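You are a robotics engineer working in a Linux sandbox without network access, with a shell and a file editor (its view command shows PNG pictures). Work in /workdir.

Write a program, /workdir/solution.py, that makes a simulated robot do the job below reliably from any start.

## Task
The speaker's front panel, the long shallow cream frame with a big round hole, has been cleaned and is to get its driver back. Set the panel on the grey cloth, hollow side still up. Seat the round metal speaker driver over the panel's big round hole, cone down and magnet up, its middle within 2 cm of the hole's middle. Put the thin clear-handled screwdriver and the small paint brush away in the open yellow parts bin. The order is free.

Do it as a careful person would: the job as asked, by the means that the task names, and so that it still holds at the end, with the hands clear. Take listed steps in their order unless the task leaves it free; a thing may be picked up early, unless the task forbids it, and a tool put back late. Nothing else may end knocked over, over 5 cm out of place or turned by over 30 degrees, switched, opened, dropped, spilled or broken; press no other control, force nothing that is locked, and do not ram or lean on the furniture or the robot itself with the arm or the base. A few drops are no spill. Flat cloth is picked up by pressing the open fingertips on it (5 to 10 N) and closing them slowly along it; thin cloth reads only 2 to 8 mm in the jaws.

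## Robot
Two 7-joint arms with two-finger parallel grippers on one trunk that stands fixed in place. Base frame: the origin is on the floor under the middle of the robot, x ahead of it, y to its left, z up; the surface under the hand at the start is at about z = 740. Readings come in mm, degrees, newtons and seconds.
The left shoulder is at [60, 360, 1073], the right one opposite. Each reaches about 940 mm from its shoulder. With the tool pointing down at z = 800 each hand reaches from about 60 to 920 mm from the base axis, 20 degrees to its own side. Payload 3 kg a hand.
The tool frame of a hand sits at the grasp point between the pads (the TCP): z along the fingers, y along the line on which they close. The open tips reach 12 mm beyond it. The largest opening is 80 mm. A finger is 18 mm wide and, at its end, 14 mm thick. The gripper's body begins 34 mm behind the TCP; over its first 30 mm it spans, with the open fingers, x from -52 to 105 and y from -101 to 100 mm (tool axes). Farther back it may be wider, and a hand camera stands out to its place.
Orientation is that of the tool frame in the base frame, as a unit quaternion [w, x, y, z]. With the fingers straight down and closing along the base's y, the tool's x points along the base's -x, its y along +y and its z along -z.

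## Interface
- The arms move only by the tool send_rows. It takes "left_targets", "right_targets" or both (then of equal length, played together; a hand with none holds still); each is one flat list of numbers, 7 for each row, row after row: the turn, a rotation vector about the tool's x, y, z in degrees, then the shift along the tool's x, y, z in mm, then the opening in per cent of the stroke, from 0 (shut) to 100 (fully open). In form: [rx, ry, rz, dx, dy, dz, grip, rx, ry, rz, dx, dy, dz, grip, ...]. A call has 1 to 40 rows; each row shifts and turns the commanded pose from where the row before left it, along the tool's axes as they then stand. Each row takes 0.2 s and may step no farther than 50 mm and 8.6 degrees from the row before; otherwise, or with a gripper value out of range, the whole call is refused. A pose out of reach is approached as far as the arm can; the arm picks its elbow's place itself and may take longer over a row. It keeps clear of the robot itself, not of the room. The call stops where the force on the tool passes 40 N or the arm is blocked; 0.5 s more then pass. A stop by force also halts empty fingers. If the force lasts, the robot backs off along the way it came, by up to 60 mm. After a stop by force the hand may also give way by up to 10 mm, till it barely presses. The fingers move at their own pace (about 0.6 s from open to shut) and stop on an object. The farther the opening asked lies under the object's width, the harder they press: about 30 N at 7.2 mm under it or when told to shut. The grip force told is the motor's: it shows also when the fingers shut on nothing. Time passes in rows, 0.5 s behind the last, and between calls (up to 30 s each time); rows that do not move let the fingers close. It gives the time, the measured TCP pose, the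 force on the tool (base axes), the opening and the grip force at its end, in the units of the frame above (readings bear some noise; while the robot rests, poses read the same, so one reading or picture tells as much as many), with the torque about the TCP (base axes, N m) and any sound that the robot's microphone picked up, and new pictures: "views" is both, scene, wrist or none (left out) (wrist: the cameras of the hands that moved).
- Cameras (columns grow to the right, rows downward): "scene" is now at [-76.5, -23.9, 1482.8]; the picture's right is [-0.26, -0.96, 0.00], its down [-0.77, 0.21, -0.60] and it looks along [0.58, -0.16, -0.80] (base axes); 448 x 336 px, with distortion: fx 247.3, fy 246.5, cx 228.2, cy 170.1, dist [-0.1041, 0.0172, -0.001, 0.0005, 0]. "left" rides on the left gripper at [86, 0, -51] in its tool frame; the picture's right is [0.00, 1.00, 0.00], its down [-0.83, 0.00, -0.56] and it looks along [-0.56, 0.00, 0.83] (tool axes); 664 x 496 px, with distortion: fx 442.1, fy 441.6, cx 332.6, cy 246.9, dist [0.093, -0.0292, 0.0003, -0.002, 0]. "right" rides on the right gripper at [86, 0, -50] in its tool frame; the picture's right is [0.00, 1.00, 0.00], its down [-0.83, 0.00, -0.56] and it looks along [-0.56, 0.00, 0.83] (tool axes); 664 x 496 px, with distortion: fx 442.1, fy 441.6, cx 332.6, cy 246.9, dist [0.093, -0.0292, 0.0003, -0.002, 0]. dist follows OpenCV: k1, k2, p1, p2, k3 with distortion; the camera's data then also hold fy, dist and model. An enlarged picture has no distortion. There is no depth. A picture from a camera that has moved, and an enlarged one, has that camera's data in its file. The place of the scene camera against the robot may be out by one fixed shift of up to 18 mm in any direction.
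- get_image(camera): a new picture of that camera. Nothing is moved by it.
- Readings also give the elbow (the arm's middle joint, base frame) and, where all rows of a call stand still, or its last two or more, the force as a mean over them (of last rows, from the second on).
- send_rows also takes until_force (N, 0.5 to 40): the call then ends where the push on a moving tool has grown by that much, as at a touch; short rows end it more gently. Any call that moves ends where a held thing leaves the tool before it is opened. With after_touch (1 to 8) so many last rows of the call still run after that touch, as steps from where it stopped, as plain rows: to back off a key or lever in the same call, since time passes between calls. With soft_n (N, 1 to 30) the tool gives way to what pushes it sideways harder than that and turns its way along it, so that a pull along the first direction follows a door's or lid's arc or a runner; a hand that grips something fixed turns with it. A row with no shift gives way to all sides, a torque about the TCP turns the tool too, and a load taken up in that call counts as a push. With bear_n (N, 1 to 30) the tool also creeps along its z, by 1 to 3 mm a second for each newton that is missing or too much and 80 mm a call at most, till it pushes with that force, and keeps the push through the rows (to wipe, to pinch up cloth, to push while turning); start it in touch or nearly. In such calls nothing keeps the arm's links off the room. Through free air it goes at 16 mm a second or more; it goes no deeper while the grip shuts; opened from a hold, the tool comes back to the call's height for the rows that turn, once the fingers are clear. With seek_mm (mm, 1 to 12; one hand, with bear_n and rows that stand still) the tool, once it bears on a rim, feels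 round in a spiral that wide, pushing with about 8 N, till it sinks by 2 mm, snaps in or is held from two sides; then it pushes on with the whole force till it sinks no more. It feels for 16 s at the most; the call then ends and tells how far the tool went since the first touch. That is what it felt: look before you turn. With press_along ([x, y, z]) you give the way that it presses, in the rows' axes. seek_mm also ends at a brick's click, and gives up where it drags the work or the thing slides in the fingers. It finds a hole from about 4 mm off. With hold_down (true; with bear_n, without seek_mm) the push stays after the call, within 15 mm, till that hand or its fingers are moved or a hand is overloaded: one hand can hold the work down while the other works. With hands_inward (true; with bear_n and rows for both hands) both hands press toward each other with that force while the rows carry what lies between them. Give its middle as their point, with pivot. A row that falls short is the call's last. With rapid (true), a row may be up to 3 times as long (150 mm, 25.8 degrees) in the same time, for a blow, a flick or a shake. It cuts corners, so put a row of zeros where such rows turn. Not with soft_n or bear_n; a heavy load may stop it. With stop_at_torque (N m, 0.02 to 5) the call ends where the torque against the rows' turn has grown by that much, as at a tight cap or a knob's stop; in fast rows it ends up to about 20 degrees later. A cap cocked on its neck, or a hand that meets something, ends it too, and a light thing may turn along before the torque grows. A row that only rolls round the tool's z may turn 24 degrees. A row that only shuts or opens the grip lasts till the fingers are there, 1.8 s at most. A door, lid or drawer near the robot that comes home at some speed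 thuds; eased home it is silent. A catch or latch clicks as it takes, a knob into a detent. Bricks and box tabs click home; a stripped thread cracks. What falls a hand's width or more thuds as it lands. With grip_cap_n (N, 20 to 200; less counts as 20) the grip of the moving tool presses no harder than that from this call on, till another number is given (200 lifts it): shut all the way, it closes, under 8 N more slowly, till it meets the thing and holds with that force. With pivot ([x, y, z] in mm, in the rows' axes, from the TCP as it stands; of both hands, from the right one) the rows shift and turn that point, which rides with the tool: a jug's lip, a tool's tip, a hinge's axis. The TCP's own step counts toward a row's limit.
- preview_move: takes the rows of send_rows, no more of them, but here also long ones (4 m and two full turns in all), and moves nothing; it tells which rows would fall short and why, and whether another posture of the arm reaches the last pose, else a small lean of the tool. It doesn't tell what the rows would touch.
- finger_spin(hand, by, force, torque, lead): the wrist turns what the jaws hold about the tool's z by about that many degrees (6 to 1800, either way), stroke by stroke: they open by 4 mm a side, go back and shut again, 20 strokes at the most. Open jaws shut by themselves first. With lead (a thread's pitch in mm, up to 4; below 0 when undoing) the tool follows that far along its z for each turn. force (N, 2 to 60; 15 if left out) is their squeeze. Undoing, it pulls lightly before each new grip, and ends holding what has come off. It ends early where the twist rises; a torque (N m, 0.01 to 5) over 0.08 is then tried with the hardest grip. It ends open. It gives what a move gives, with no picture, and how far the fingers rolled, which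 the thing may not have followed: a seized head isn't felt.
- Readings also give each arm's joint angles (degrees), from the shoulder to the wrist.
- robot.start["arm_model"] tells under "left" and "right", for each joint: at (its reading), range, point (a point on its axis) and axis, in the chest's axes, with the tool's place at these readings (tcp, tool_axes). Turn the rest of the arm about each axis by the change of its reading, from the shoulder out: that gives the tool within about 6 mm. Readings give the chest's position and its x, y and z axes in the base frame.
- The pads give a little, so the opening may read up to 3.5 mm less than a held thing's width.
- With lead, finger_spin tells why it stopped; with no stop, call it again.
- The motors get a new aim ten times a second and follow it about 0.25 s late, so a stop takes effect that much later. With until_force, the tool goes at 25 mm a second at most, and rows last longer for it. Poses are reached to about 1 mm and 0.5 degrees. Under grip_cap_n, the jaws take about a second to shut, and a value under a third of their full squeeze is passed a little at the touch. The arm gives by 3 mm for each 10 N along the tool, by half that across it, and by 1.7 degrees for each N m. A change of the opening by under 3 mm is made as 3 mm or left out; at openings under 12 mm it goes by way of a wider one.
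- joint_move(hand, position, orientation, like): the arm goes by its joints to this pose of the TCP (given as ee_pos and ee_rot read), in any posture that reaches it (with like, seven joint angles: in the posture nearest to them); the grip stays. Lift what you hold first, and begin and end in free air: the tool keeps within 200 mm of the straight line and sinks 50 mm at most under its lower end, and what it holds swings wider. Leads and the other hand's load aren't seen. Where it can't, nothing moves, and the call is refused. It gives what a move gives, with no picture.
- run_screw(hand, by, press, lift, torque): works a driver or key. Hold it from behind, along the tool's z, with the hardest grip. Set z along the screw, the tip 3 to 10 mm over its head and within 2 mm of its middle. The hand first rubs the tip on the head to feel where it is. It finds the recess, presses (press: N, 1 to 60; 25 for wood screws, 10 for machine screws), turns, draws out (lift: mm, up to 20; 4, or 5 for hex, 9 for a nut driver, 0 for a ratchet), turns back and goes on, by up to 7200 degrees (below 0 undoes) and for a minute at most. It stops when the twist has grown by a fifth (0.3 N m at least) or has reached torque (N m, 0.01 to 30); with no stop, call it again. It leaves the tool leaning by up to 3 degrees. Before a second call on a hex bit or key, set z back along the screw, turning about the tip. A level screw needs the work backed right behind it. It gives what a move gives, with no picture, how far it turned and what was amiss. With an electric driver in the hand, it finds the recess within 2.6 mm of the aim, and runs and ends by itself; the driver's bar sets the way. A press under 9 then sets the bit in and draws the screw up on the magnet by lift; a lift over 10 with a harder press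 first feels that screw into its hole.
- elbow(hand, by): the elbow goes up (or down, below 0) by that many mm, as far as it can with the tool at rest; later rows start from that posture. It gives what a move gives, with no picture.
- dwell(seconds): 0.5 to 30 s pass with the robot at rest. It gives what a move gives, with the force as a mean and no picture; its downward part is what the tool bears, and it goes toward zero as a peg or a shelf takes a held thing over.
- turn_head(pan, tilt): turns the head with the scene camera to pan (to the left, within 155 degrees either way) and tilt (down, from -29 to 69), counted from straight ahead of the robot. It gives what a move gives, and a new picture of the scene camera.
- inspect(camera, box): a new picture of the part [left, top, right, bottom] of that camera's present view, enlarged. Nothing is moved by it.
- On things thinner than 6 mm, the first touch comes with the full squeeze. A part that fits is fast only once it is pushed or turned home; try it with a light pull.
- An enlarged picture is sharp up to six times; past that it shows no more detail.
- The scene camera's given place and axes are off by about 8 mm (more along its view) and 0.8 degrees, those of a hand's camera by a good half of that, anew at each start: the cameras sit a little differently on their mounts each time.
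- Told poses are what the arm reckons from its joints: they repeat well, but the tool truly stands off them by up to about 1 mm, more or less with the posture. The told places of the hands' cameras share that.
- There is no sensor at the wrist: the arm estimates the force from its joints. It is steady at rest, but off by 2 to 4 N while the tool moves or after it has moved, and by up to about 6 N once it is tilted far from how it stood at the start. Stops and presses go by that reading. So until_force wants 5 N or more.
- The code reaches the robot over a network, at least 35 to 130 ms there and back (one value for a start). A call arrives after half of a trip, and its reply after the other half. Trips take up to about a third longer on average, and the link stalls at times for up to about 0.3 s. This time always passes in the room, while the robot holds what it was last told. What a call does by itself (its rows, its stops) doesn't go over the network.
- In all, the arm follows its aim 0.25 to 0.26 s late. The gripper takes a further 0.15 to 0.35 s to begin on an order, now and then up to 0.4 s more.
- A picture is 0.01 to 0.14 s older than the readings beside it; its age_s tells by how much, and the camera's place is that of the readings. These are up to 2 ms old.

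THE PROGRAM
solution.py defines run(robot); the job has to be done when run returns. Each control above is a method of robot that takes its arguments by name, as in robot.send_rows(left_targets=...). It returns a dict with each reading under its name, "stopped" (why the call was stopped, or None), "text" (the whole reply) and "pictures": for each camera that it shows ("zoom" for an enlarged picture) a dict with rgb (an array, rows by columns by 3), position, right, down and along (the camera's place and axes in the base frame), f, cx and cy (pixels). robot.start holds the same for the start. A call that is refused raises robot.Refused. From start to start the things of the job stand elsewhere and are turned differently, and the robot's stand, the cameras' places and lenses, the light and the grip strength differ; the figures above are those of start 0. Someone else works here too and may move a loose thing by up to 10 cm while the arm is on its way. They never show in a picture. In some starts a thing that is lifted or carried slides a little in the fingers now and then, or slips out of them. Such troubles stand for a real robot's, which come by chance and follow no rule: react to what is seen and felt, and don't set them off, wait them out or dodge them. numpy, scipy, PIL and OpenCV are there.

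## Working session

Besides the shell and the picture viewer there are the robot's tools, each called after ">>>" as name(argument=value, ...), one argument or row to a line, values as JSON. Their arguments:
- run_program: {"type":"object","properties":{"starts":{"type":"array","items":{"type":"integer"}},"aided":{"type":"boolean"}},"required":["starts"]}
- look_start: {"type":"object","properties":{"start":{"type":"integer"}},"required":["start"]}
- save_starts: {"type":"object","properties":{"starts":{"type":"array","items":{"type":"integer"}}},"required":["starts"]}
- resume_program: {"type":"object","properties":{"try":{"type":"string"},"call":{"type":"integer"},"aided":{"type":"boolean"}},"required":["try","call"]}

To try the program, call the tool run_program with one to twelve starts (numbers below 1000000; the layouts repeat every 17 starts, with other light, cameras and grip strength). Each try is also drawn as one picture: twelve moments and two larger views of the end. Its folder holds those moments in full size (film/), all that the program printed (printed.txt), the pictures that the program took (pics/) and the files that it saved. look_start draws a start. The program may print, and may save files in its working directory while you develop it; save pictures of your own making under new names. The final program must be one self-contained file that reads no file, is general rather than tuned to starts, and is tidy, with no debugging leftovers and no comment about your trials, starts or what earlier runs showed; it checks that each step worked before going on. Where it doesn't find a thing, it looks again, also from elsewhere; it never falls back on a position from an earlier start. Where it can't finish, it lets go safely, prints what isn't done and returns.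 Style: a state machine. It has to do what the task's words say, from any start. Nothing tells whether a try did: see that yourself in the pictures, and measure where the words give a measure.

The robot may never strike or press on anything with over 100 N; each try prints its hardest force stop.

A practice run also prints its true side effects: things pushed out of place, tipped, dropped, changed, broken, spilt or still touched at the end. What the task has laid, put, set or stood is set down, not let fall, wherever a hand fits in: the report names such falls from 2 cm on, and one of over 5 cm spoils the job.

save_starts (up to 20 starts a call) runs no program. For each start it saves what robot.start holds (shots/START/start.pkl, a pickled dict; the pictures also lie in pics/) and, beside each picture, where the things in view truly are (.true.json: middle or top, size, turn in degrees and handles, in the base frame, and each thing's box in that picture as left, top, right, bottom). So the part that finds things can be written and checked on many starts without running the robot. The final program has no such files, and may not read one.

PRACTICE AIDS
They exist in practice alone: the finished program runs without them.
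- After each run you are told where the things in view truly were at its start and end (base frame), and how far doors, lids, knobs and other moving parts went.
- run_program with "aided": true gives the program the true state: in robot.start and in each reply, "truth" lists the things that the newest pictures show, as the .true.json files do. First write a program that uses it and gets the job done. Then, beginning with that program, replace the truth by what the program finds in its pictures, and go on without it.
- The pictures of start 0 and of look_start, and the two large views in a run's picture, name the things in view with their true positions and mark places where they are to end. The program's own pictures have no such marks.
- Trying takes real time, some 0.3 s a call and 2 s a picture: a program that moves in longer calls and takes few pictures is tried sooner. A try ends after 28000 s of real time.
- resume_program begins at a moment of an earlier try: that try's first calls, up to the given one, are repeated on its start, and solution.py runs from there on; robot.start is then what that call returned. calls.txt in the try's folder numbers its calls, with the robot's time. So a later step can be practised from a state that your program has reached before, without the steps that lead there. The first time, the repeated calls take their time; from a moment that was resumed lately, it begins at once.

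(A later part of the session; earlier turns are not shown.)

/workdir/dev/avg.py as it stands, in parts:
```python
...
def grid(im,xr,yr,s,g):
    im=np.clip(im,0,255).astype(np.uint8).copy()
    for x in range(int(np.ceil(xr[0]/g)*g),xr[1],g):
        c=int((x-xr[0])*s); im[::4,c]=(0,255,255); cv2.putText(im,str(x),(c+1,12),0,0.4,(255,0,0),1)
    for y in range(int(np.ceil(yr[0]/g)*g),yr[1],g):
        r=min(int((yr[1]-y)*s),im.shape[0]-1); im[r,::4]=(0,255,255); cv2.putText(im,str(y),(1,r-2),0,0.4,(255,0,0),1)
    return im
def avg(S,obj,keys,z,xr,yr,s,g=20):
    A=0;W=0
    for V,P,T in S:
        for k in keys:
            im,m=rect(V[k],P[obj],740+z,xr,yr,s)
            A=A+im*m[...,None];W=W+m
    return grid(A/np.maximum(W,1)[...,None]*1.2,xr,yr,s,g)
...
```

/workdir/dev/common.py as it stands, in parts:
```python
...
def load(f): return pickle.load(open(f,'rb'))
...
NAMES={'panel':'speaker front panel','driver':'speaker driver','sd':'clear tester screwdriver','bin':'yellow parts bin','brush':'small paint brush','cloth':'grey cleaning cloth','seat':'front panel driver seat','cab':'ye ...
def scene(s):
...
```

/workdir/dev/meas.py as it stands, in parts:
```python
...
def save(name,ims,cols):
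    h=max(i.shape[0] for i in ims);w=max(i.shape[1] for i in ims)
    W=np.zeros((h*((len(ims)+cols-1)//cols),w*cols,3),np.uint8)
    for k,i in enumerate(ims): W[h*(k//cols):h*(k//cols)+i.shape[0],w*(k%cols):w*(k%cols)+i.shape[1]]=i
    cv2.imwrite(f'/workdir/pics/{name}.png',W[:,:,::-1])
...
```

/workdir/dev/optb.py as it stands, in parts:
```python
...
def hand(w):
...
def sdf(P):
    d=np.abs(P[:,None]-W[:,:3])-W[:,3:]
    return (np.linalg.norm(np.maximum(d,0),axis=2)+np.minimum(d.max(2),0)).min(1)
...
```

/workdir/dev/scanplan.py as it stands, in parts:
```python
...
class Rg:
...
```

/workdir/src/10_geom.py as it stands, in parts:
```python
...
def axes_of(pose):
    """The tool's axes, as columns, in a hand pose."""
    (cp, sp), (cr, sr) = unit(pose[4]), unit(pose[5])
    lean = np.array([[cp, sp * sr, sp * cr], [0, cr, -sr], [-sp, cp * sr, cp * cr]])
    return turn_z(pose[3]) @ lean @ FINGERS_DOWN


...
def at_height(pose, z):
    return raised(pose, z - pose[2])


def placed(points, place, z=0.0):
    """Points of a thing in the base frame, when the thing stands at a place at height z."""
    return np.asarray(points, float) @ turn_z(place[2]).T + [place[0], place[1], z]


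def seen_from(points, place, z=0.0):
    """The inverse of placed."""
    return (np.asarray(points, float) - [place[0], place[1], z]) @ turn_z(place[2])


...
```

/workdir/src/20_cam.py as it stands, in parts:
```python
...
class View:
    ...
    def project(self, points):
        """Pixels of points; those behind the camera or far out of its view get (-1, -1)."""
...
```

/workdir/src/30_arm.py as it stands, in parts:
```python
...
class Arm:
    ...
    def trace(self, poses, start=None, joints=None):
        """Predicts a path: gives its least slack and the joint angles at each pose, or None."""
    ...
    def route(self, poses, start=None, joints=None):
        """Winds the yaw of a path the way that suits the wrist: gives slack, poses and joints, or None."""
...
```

View /workdir/pics/a.png

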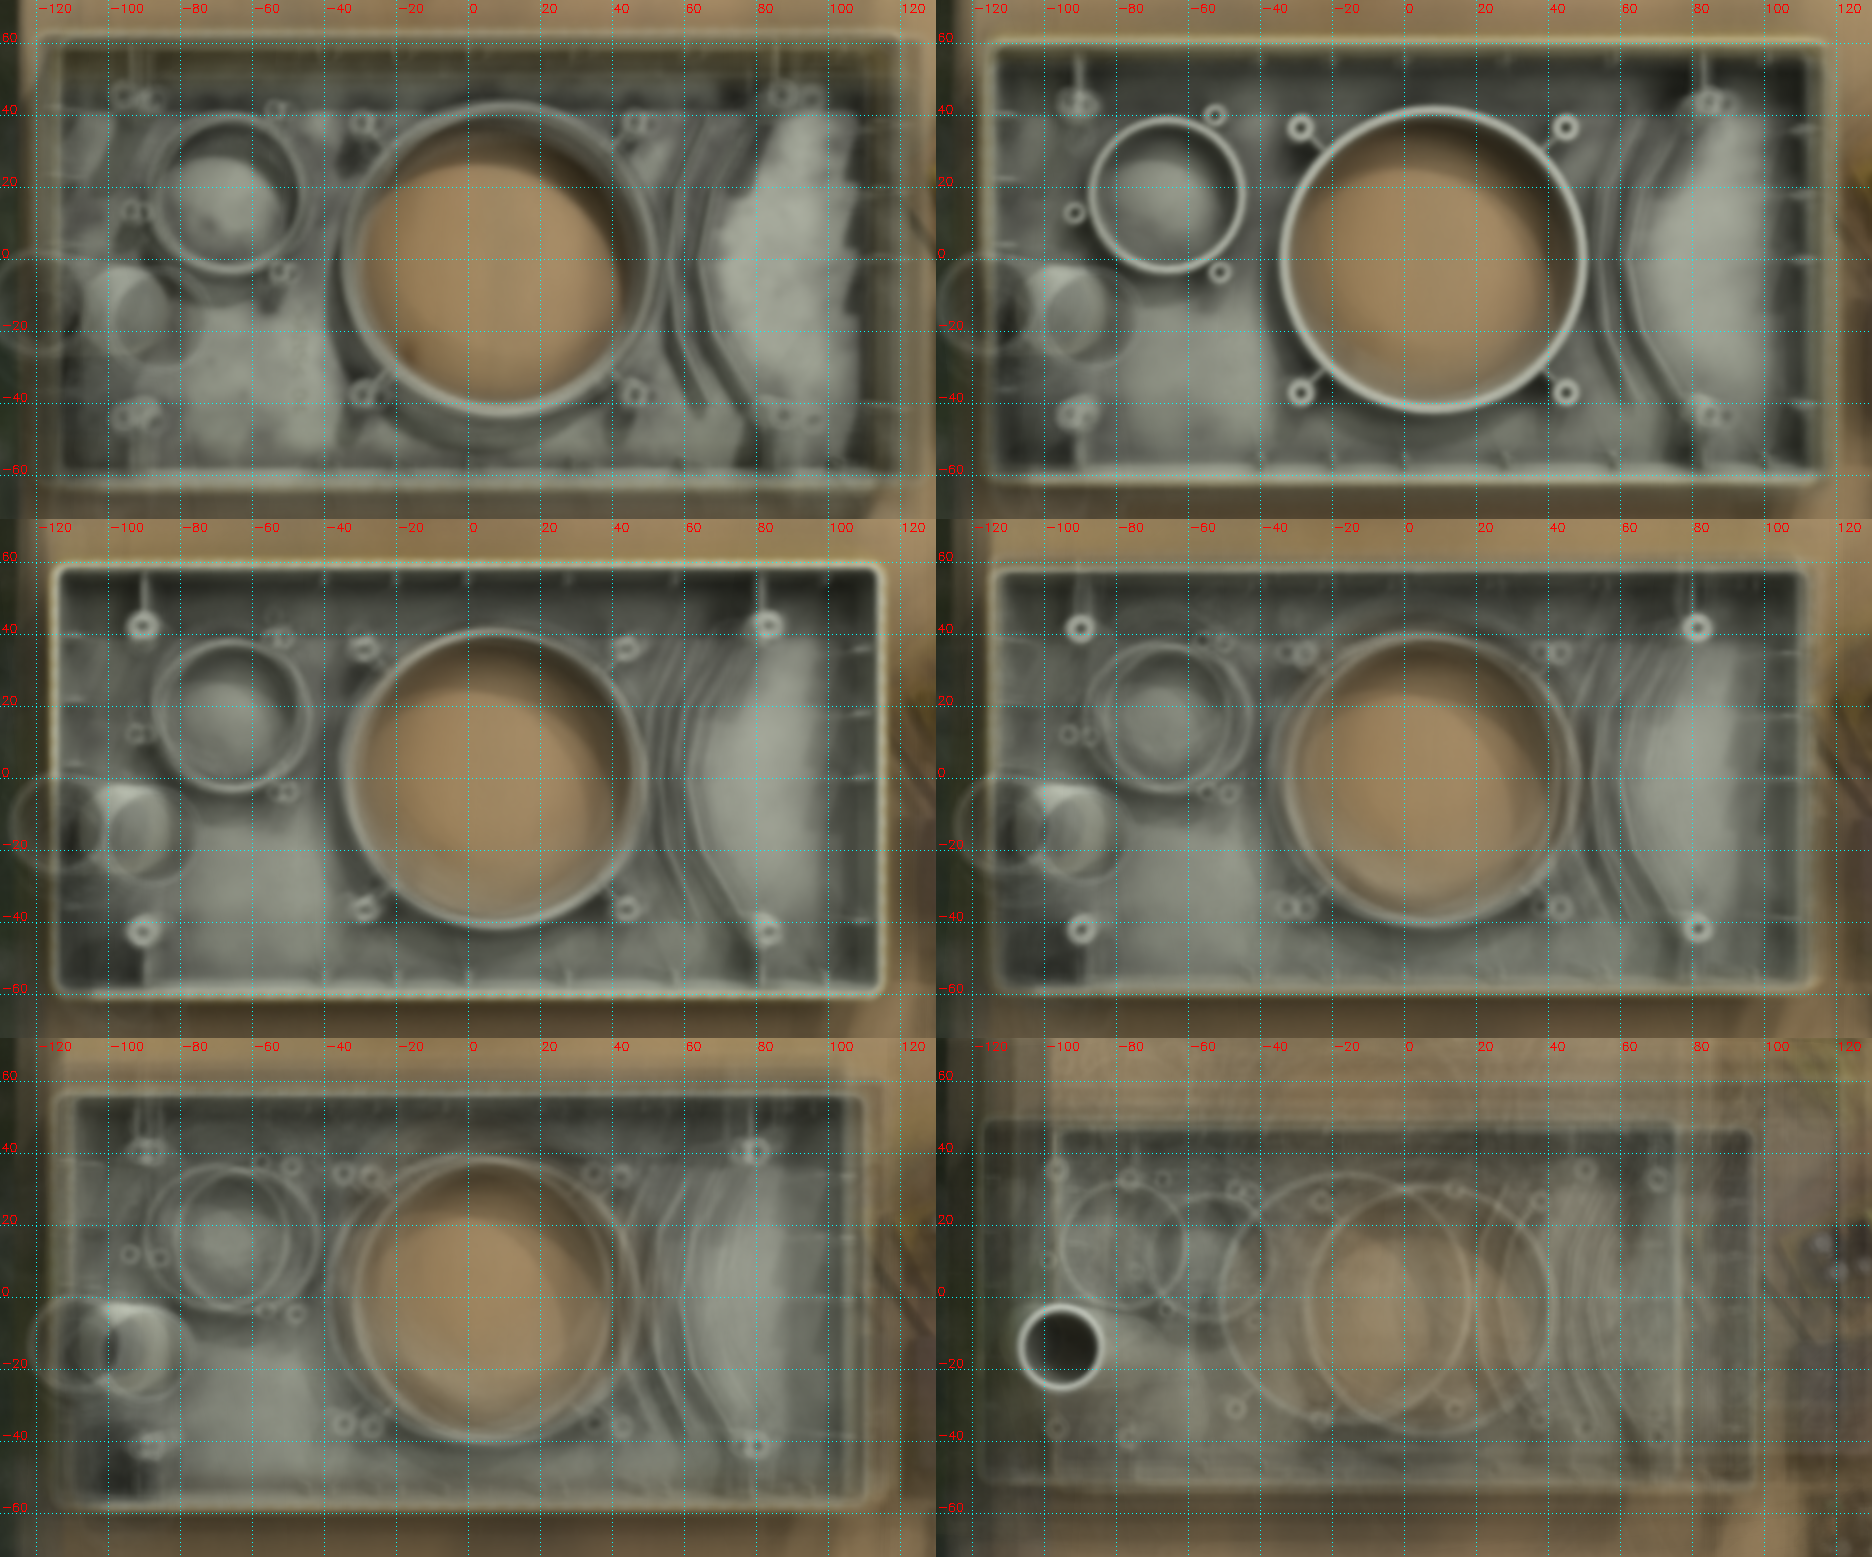

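```bash
cd /workdir/dev; cat > avg2.py <<'E'
from avg import *
S=[scene(s) for s in range(17)]
keys=['r_driver0','r_scan2','r_scan3','r_scan4','r_scan5']
save('a',[avg(S,'driver',keys,z,(-58,58),(-58,58),4.2,10) for z in (1,4,8,14,22,30,43,49)],4)
save('b',[avg(S,'brush',['l_brush0','l_scan0'],z,(-95,95),(-22,22),5,10) for z in (5,9)]+[avg(S,'sd',['l_sd0','r_scan2','r_scan4','r_scan3'],z,(-95,95),(-22,22),5,10) for z in (3,8)]+[avg([S[i]],'brush',['l_brush0'],7,(-95,95),(-22,22),5,100) for i in (1,10,9,2)]+[avg([S[i]],'sd',['l_sd0'],5,(-95,95),(-22,22),5,100) for i in (1,10,9,2)],2)
E
python avg2.py
```

```text
(no output)
```

View /workdir/pics/a.png

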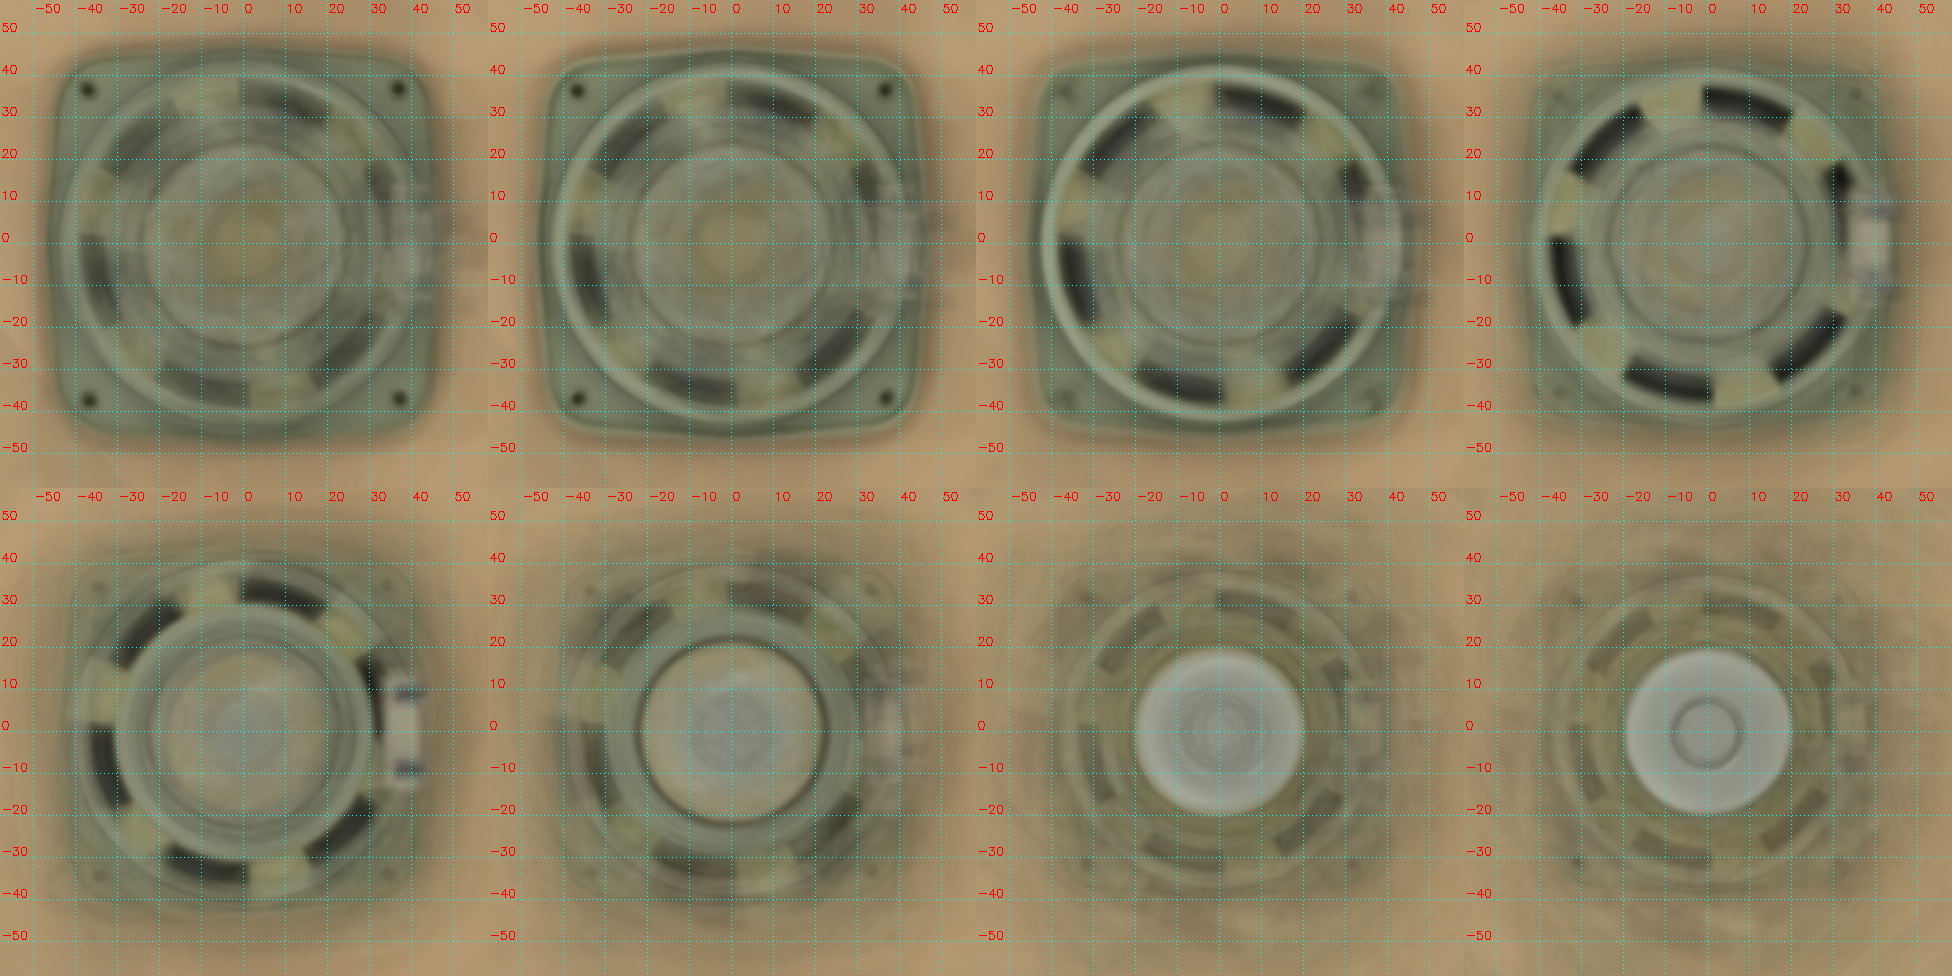

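View /workdir/pics/b.png

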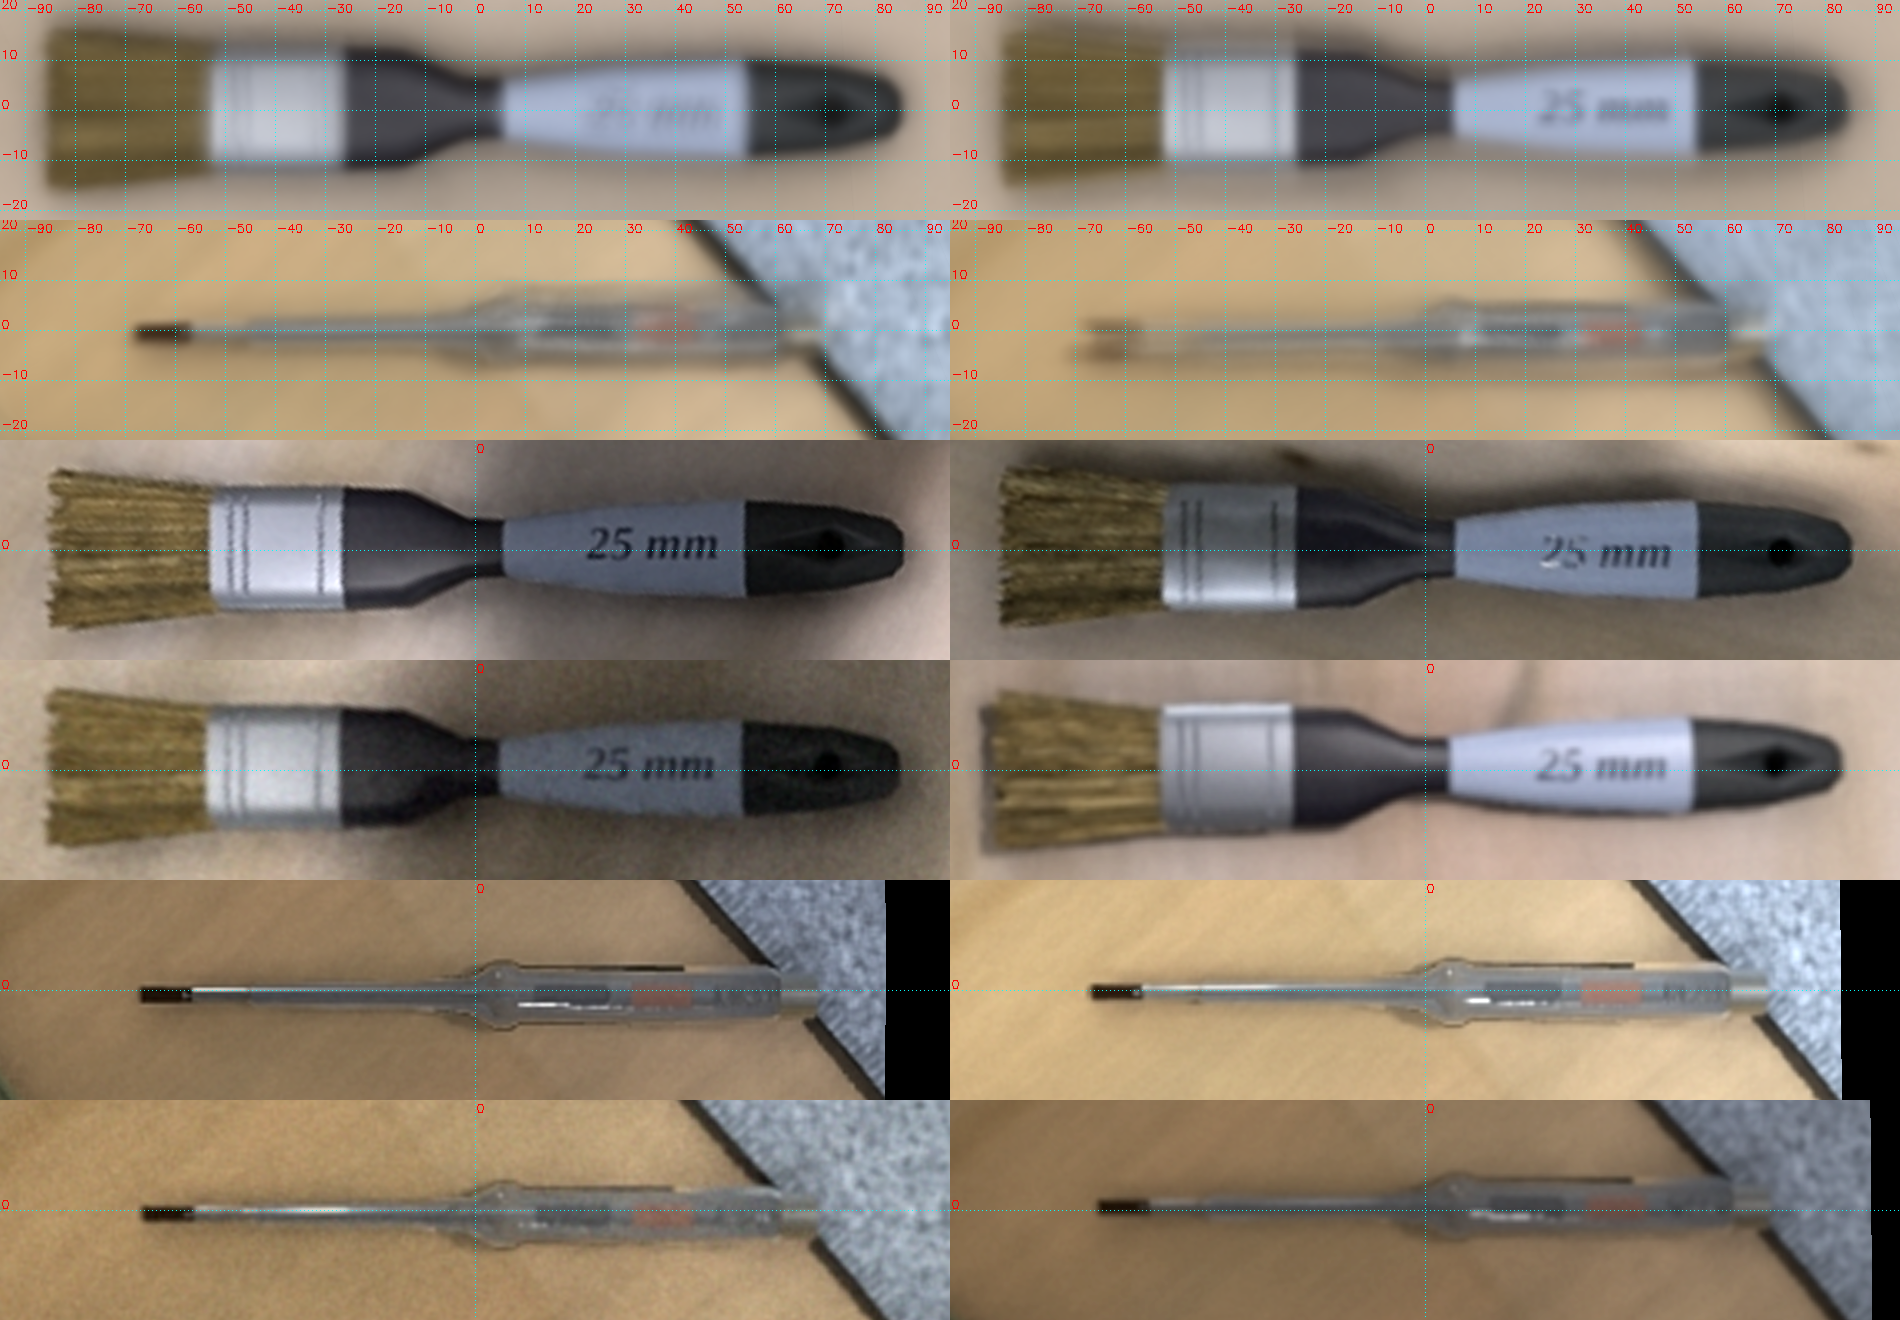

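```bash
cd /workdir/dev; cat optb.py | head -40; cat > avg3.py <<'E'
from avg import *
S=[scene(s) for s in range(17)]
def avg2(z):
    return avg(S,'bin',['l_bin0'],z,(-135,135),(-90,90),2.4,20)
# side wall plane
def side(sgn,keys):
    A=0;W=0;s=2.4;xr=(-135,135);yr=(-10,140)
    for V,P,T in S:
      for k in keys:
        v=V[k]; c=seen_from(v.position,P['bin'],740)
        for sg in (1,-1):
            if sgn*c[1]*sg<120: continue
            xs=np.arange(xr[0],xr[1],1/s);ys=np.arange(yr[1],yr[0],-1/s);X,Z=np.meshgrid(xs,ys)
            px=v.project(placed(np.stack([X,sg*(72+Z/50),Z],-1),P['bin'],740)).astype(np.float32)
            im=cv2.remap(v.rgb,px[...,0],px[...,1],cv2.INTER_CUBIC).astype(np.float32);m=cv2.remap(v.usable,px[...,0],px[...,1],cv2.INTER_NEAREST).astype(np.float32)
            A=A+im*m[...,None];W=W+m
    return grid(A/np.maximum(W,1)[...,None]*1.2,xr,yr,s,20)
save('a',[avg2(125),avg2(110),avg2(65),avg2(3),side(1,['l_bin0','l_scan0','l_scan1','r_scan0']),side(-1,['l_bin0','l_scan0','l_scan1','r_scan0'])],3)
names={}
for V,P,T in S:
    for n,t in T.items():
        if t.get('foot_top_z') and t['foot_top_z'][1]>765: names[n]=(np.round(np.array(t['centre'][:2])-P['cloth'][:2]),t['size'],t['yaw'],t['foot_top_z'])
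for n,v in names.items(): print(n,v)
E
python avg3.py
```

```text
from common import *
from scipy.optimize import differential_evolution
def box(x,y,z,s=6):
    g=[np.linspace(a,b,max(2,int(np.ceil((b-a)/s))+1)) for a,b in (x,y,z)]
    P=np.stack(np.meshgrid(*g,indexing='ij'),-1); m=np.ones(P.shape[:3],bool); m[1:-1,1:-1,1:-1]=False
    return P[m]
def hand(w):
    P=[box((-9,9),(-w/2-14,w/2+14),(-10,12)),box((-11,11),(-w/2-26,w/2+26),(-34,-14))]
    b=box((-1,1),(-101,101),(-105,-34),4); b=box((-24,24),(-101,101),(-105,-34)); b[:,0]*=(18+(-34-b[:,2])/71*6)/24; P.append(b)
    P.append(box((-31,31),(-35,35),(-110,-75)))
    P.append(box((-52,-30),(-17,17),(-82,-46)))
    c=box((-12,12),(-12,12),(-12,12)); c=c@Rotation.from_euler('y',-34,degrees=True).as_matrix().T+[94,0,-65]; P.append(c)
    for t in np.linspace(0,1,10): P.append(box((-5,5),(-5,5),(-5,5),10)+np.array([30,0,-100])*(1-t)+np.array([86,0,-73])*t)
    a=np.linspace(0,2*np.pi,30)
    for z in range(-110,-220,-8): P.append(np.c_[44*np.cos(a),44*np.sin(a),z+0*a])
    P.append(box((-25,25),(-92,104),(-140,-105),8))
    return np.vstack(P)
W=np.array([[0,73,62.5,117,2.2,62.5],[0,-73,62.5,117,2.2,62.5],[-115,0,62.5,2.2,75,62.5],[114.5,0,32.5,2.5,75,32.5],[115,68.5,62.5,2.2,6.5,62.5],[115,-68.5,62.5,2.2,6.5,62.5],[-109,0,110,5,72,5],[0,0,-48,1000,1000,51.5]])
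def sdf(P):
    d=np.abs(P[:,None]-W[:,:3])-W[:,3:]
    return (np.linalg.norm(np.maximum(d,0),axis=2)+np.minimum(d.max(2),0)).min(1)
H=hand(28); print(len(H))
for L,hw in ((135,4),(170,12)):
  for clear in (5,):
    def f(v,show=False):
        pose=v[:6];R=axes_of(pose); al=v[6]; off=v[7]
        d=np.array([np.cos(np.radians(al)),0,np.sin(np.radians(al))]); n=np.array([-d[2],0,d[0]])
        c=n*7+d*off
        T=np.array([c+d*s+np.array([0,y,0]) for s in np.linspace(-L/2,L/2,12) for y in(-hw,hw)])@R.T+pose[:3]
        cz=(R@c+pose[:3])[2]
        hp=H@R.T+pose[:3]; hp=hp[hp[:,2]<140]
        ch=sdf(hp).min() if len(hp) else 99
        ct=min((70-abs(T[:,1])).min(),(111-abs(T[:,0])).min())
        flat=abs((R@d)[1])/np.hypot(*(R@d)[:2])*L+2*hw*abs((R@d)[0])
        pen=max(0,clear-ch)+max(0,clear-ct)+max(0,6-T[:,2].min())+max(0,flat-138)
        if show: print(L,clear,'fall',round(cz-9,1),'pose',v.round(0),'ch',round(ch,1),'ct',round(ct,1),'pen',round(pen,1))
        return cz-9+(60 if ch<1 else 0)+12*pen
    for seed in range(4):
        r=differential_evolution(f,[(-110,130),(-60,60),(15,100),(0,180),(-45,60),(-50,50),(-30,45),(-L/2+10,L/2-10)],seed=seed,maxiter=300,popsize=14,tol=1e-3,polish=False)
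        f(r.x,True); sys.stdout.flush()
speaker front panel (array([ -19., -460.]), [122.0, 232.0, 66.0], 94.0, [740.0, 806.0])
speaker driver (array([   7., -321.]), [94.0, 94.0, 49.0], 89.0, [740.0, 789.0])
yellow parts bin (array([334., -43.]), [150.0, 235.0, 125.0], 173.0, [740.0, 865.0])
yellow speaker cabinet (array([ 328., -259.]), [122.0, 232.0, 115.0], -84.0, [740.0, 855.0])
digital multimeter (array([114., 373.]), [73.0, 128.0, 28.0], -99.0, [740.0, 768.0])
tall black subwoofer (array([361., 541.]), [160.0, 223.0, 250.0], -58.0, [740.0, 990.0])
cream cube speaker (array([634., 209.]), [78.0, 78.0, 74.0], -90.0, [740.0, 814.0])
grey cube speaker (array([634.,  59.]), [72.0, 72.0, 70.0], -90.0, [740.0, 810.0])
red lead plug (array([ 68., 351.]), [23.0, 14.0, 10.0], -99.0, [769.0, 779.0])
black lead plug (array([ 53., 353.]), [23.0, 14.0, 10.0], -99.0, [769.0, 779.0])
soldering iron plug (array([131., 580.]), [24.0, 35.0, 23.0], -138.0, [770.0, 793.0])
soldering iron (array([ -2., 487.]), [27.0, 27.0, 225.0], -120.0, [732.0, 772.0])
clear display window (array([415., 575.]), [80.0, 44.0, 3.0], -50.0, [990.0, 993.0])
black power strip (array([156., 594.]), [200.0, 58.0, 30.0], -138.0, [740.0, 770.0])
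```

View /workdir/pics/a.png

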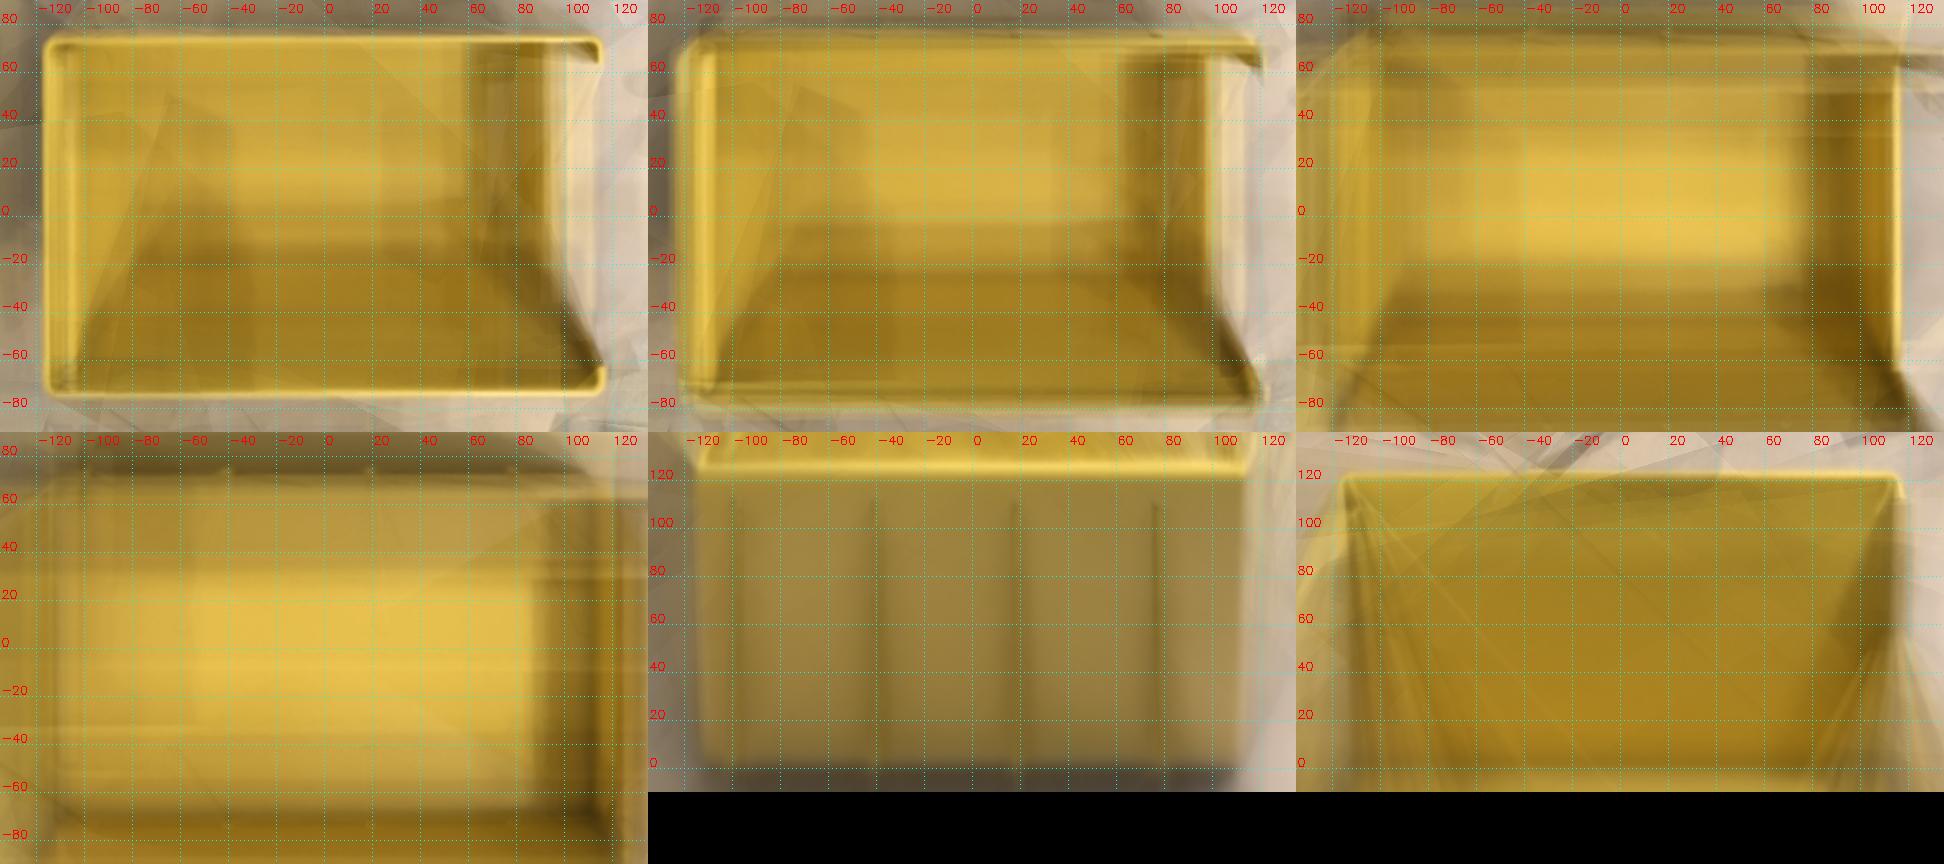

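```bash
cd /workdir/dev; python - <<'E'
src=open('optb.py').read().split("H=hand(28)")[0]
exec(src)
def parts(w):
    H=hand(w); return H
H=hand(24)
# camera side = +v  -> tool x heading 90 -> yaw -90
for h in (40,45,50,55,60,65,70):
    best=[]
    for p in range(10,46,3):
        for v in range(10,56,2):
            pose=np.array([14,v,h,-90,p,0.]);hp=H@axes_of(pose).T+pose[:3];hp=hp[hp[:,2]<150]
            d=sdf(hp); out=((np.abs(hp[:,1])>72)&(hp[:,2]<125)).any()
            best.append((-9 if out else d.min(),p,v))
    best.sort(reverse=True); print('h',h,[(round(c,1),p,v) for c,p,v in best[:5]])
print('brush')
for h in (85,90,95,100):
  for p in (15,20,25,30,35,43):
    row=[]
    for v in (15,20,25,30,35,40):
        pose=np.array([8,v,h,-90,p,0.]);hp=hand(32)@axes_of(pose).T+pose[:3];hp=hp[hp[:,2]<170]
        d=sdf(hp); out=((np.abs(hp[:,1])>72)&(hp[:,2]<125)).any()
        row.append(-9 if out else round(d.min()))
    print(h,p,row)
E
```

```text
h 40 [(np.float64(-2.0), 40, 54), (np.float64(-2.0), 37, 54), (np.float64(-2.0), 37, 52), (np.float64(-2.0), 37, 50), (np.float64(-2.0), 37, 48)]
h 45 [(np.float64(4.8), 22, 52), (np.float64(4.8), 22, 50), (np.float64(4.8), 22, 48), (np.float64(4.8), 22, 46), (np.float64(4.8), 22, 44)]
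h 50 [(np.float64(11.3), 19, 44), (np.float64(11.3), 19, 42), (np.float64(11.3), 19, 40), (np.float64(11.3), 19, 38), (np.float64(11.3), 19, 36)]
h 55 [(np.float64(17.0), 16, 36), (np.float64(17.0), 16, 34), (np.float64(17.0), 16, 32), (np.float64(16.3), 19, 38), (np.float64(16.3), 19, 36)]
h 60 [(np.float64(17.0), 25, 40), (np.float64(17.0), 25, 38), (np.float64(17.0), 25, 36), (np.float64(17.0), 25, 34), (np.float64(17.0), 25, 32)]
h 65 [(np.float64(17.0), 31, 38), (np.float64(17.0), 31, 36), (np.float64(17.0), 28, 40), (np.float64(17.0), 28, 38), (np.float64(17.0), 28, 36)]
h 70 [(np.float64(17.0), 31, 38), (np.float64(17.0), 31, 36), (np.float64(17.0), 31, 34), (np.float64(17.0), 28, 40), (np.float64(17.0), 28, 38)]
brush
85 15 [11, 11, 11, 11, 11, 11]
85 20 [11, 11, 11, 11, 11, 11]
85 25 [9, 11, 11, 11, 11, 11]
85 30 [3, 7, 11, 11, 11, 11]
85 35 [-9, 1, 6, 11, 11, 11]
85 43 [-9, -9, 2, 7, 11, 11]
90 15 [11, 11, 11, 11, 11, 11]
90 20 [11, 11, 11, 11, 11, 11]
90 25 [11, 11, 11, 11, 11, 11]
90 30 [6, 9, 11, 11, 11, 11]
90 35 [0, 3, 7, 11, 11, 11]
90 43 [-9, -9, 2, 7, 11, 11]
95 15 [14, 14, 14, 14, 14, 14]
95 20 [12, 12, 12, 12, 12, 12]
95 25 [11, 11, 11, 11, 11, 11]
95 30 [7, 11, 11, 11, 11, 11]
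95 35 [2, 5, 10, 11, 11, 11]
95 43 [-9, -9, 2, 7, 11, 11]
100 15 [17, 17, 17, 17, 17, 17]
100 20 [15, 15, 15, 15, 15, 15]
100 25 [14, 14, 14, 14, 14, 14]
100 30 [10, 12, 12, 12, 12, 12]
100 35 [4, 8, 11, 11, 11, 11]
100 43 [-9, -9, 2, 7, 11, 11]
```

```bash
cd /workdir/dev; cat > reach2.py <<'E'
from common import *
from scanplan import Rg
import json,time
def truth0(s):
    T={}
    for c in ['scene','left','right']:
        for t in json.load(open(f'/workdir/shots/{s}/pics/000_{c}.true.json'))['things']: T[t['name']]=t
    return T
def reach(a,pose):
    st=np.array([520,300*np.sign(a.shoulder[1]),1000,0,0,0.]); q=a.trace([st])[1][-1]
    r=a.route([at_height(pose,950),pose],st,q)
    return None if r is None else round(r[0])
def rel(b,side,u,v,h,p,roll=0):
    xy=placed([u,side*v,0],b)
    return np.array([xy[0],xy[1],740+h,b[2]-90*side,p,roll])
if __name__=='__main__':
  for s in range(17):
    T=truth0(s);g=Rg(s); t=T[NAMES['bin']]; b=np.array([*t['centre'][:2],t['yaw']-90]); t=T[NAMES['brush']]; br=np.array([*t['centre'][:2],t['yaw']]); t=T[NAMES['sd']]; sd=np.array([*t['centre'][:2],t['yaw']-90])
    L,R=g.arms['left'],g.arms['right']
    def gp(pl,x,p,flip=0): return np.r_[placed([x,0,0],pl)[:2],754,pl[2]+180+flip,p,0]
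    print(s,'sd rel L',[reach(L,rel(b,sg,12,24,49,19)) for sg in(1,-1)],'R',[reach(R,rel(b,sg,12,24,49,19)) for sg in(1,-1)],
      'br rel L',[reach(L,rel(b,sg,8,28,100,p)) for sg in(1,-1) for p in (22,35)],
      'br grasp',[reach(L,gp(br,x,p,f)) for x,f in((45,0),(-40,180)) for p in(-20,-8)],'sd grasp',reach(L,gp(sd,30,-11)),reach(R,gp(sd,30,-11)))
E
python reach2.py
```

```text
0 sd rel L [21, None] R [None, None] br rel L [27, 32, None, None] br grasp [None, 5, None, None] sd grasp 34 20
1 sd rel L [19, None] R [None, None] br rel L [15, None, None, 7] br grasp [40, 42, None, 24] sd grasp 32 22
2 sd rel L [44, 38] R [36, 38] br rel L [42, 36, 39, 39] br grasp [21, 20, None, None] sd grasp 31 15
3 sd rel L [13, 40] R [None, None] br rel L [None, None, 40, 41] br grasp [36, 39, None, None] sd grasp 34 20
4 sd rel L [None, 8] R [None, 4] br rel L [None, None, 16, 29] br grasp [None, None, 21, 21] sd grasp 34 11
5 sd rel L [None, 34] R [41, 29] br rel L [None, 14, 29, None] br grasp [42, 43, None, None] sd grasp 33 13
6 sd rel L [41, 21] R [None, None] br rel L [41, 43, 25, 41] br grasp [36, 39, None, None] sd grasp 30 20
7 sd rel L [17, 19] R [None, None] br rel L [18, None, 22, 33] br grasp [None, None, 38, 40] sd grasp 34 20
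8 sd rel L [36, 41] R [None, 22] br rel L [33, 10, 41, 41] br grasp [39, 41, None, 11] sd grasp 34 16
9 sd rel L [22, 40] R [None, 24] br rel L [15, None, 41, 42] br grasp [40, 43, None, None] sd grasp 34 15
10 sd rel L [40, 6] R [30, None] br rel L [40, 40, None, None] br grasp [37, 38, None, 7] sd grasp 32 17
11 sd rel L [7, 41] R [40, 13] br rel L [11, 32, 42, 42] br grasp [38, 41, 9, 10] sd grasp 29 24
12 sd rel L [44, 38] R [None, 33] br rel L [44, 48, 38, 38] br grasp [None, None, 37, 40] sd grasp 32 22
13 sd rel L [39, 42] R [None, None] br rel L [40, 45, 43, 43] br grasp [36, 38, 8, 28] sd grasp 33 13
14 sd rel L [None, 39] R [None, None] br rel L [None, None, 41, 42] br grasp [None, 13, 38, 41] sd grasp 34 16
15 sd rel L [36, 39] R [None, None] br rel L [32, None, 40, 32] br grasp [None, None, 36, 39] sd grasp 32 22
16 sd rel L [None, 29] R [None, None] br rel L [None, None, 34, 41] br grasp [40, 42, None, None] sd grasp 34 16
```

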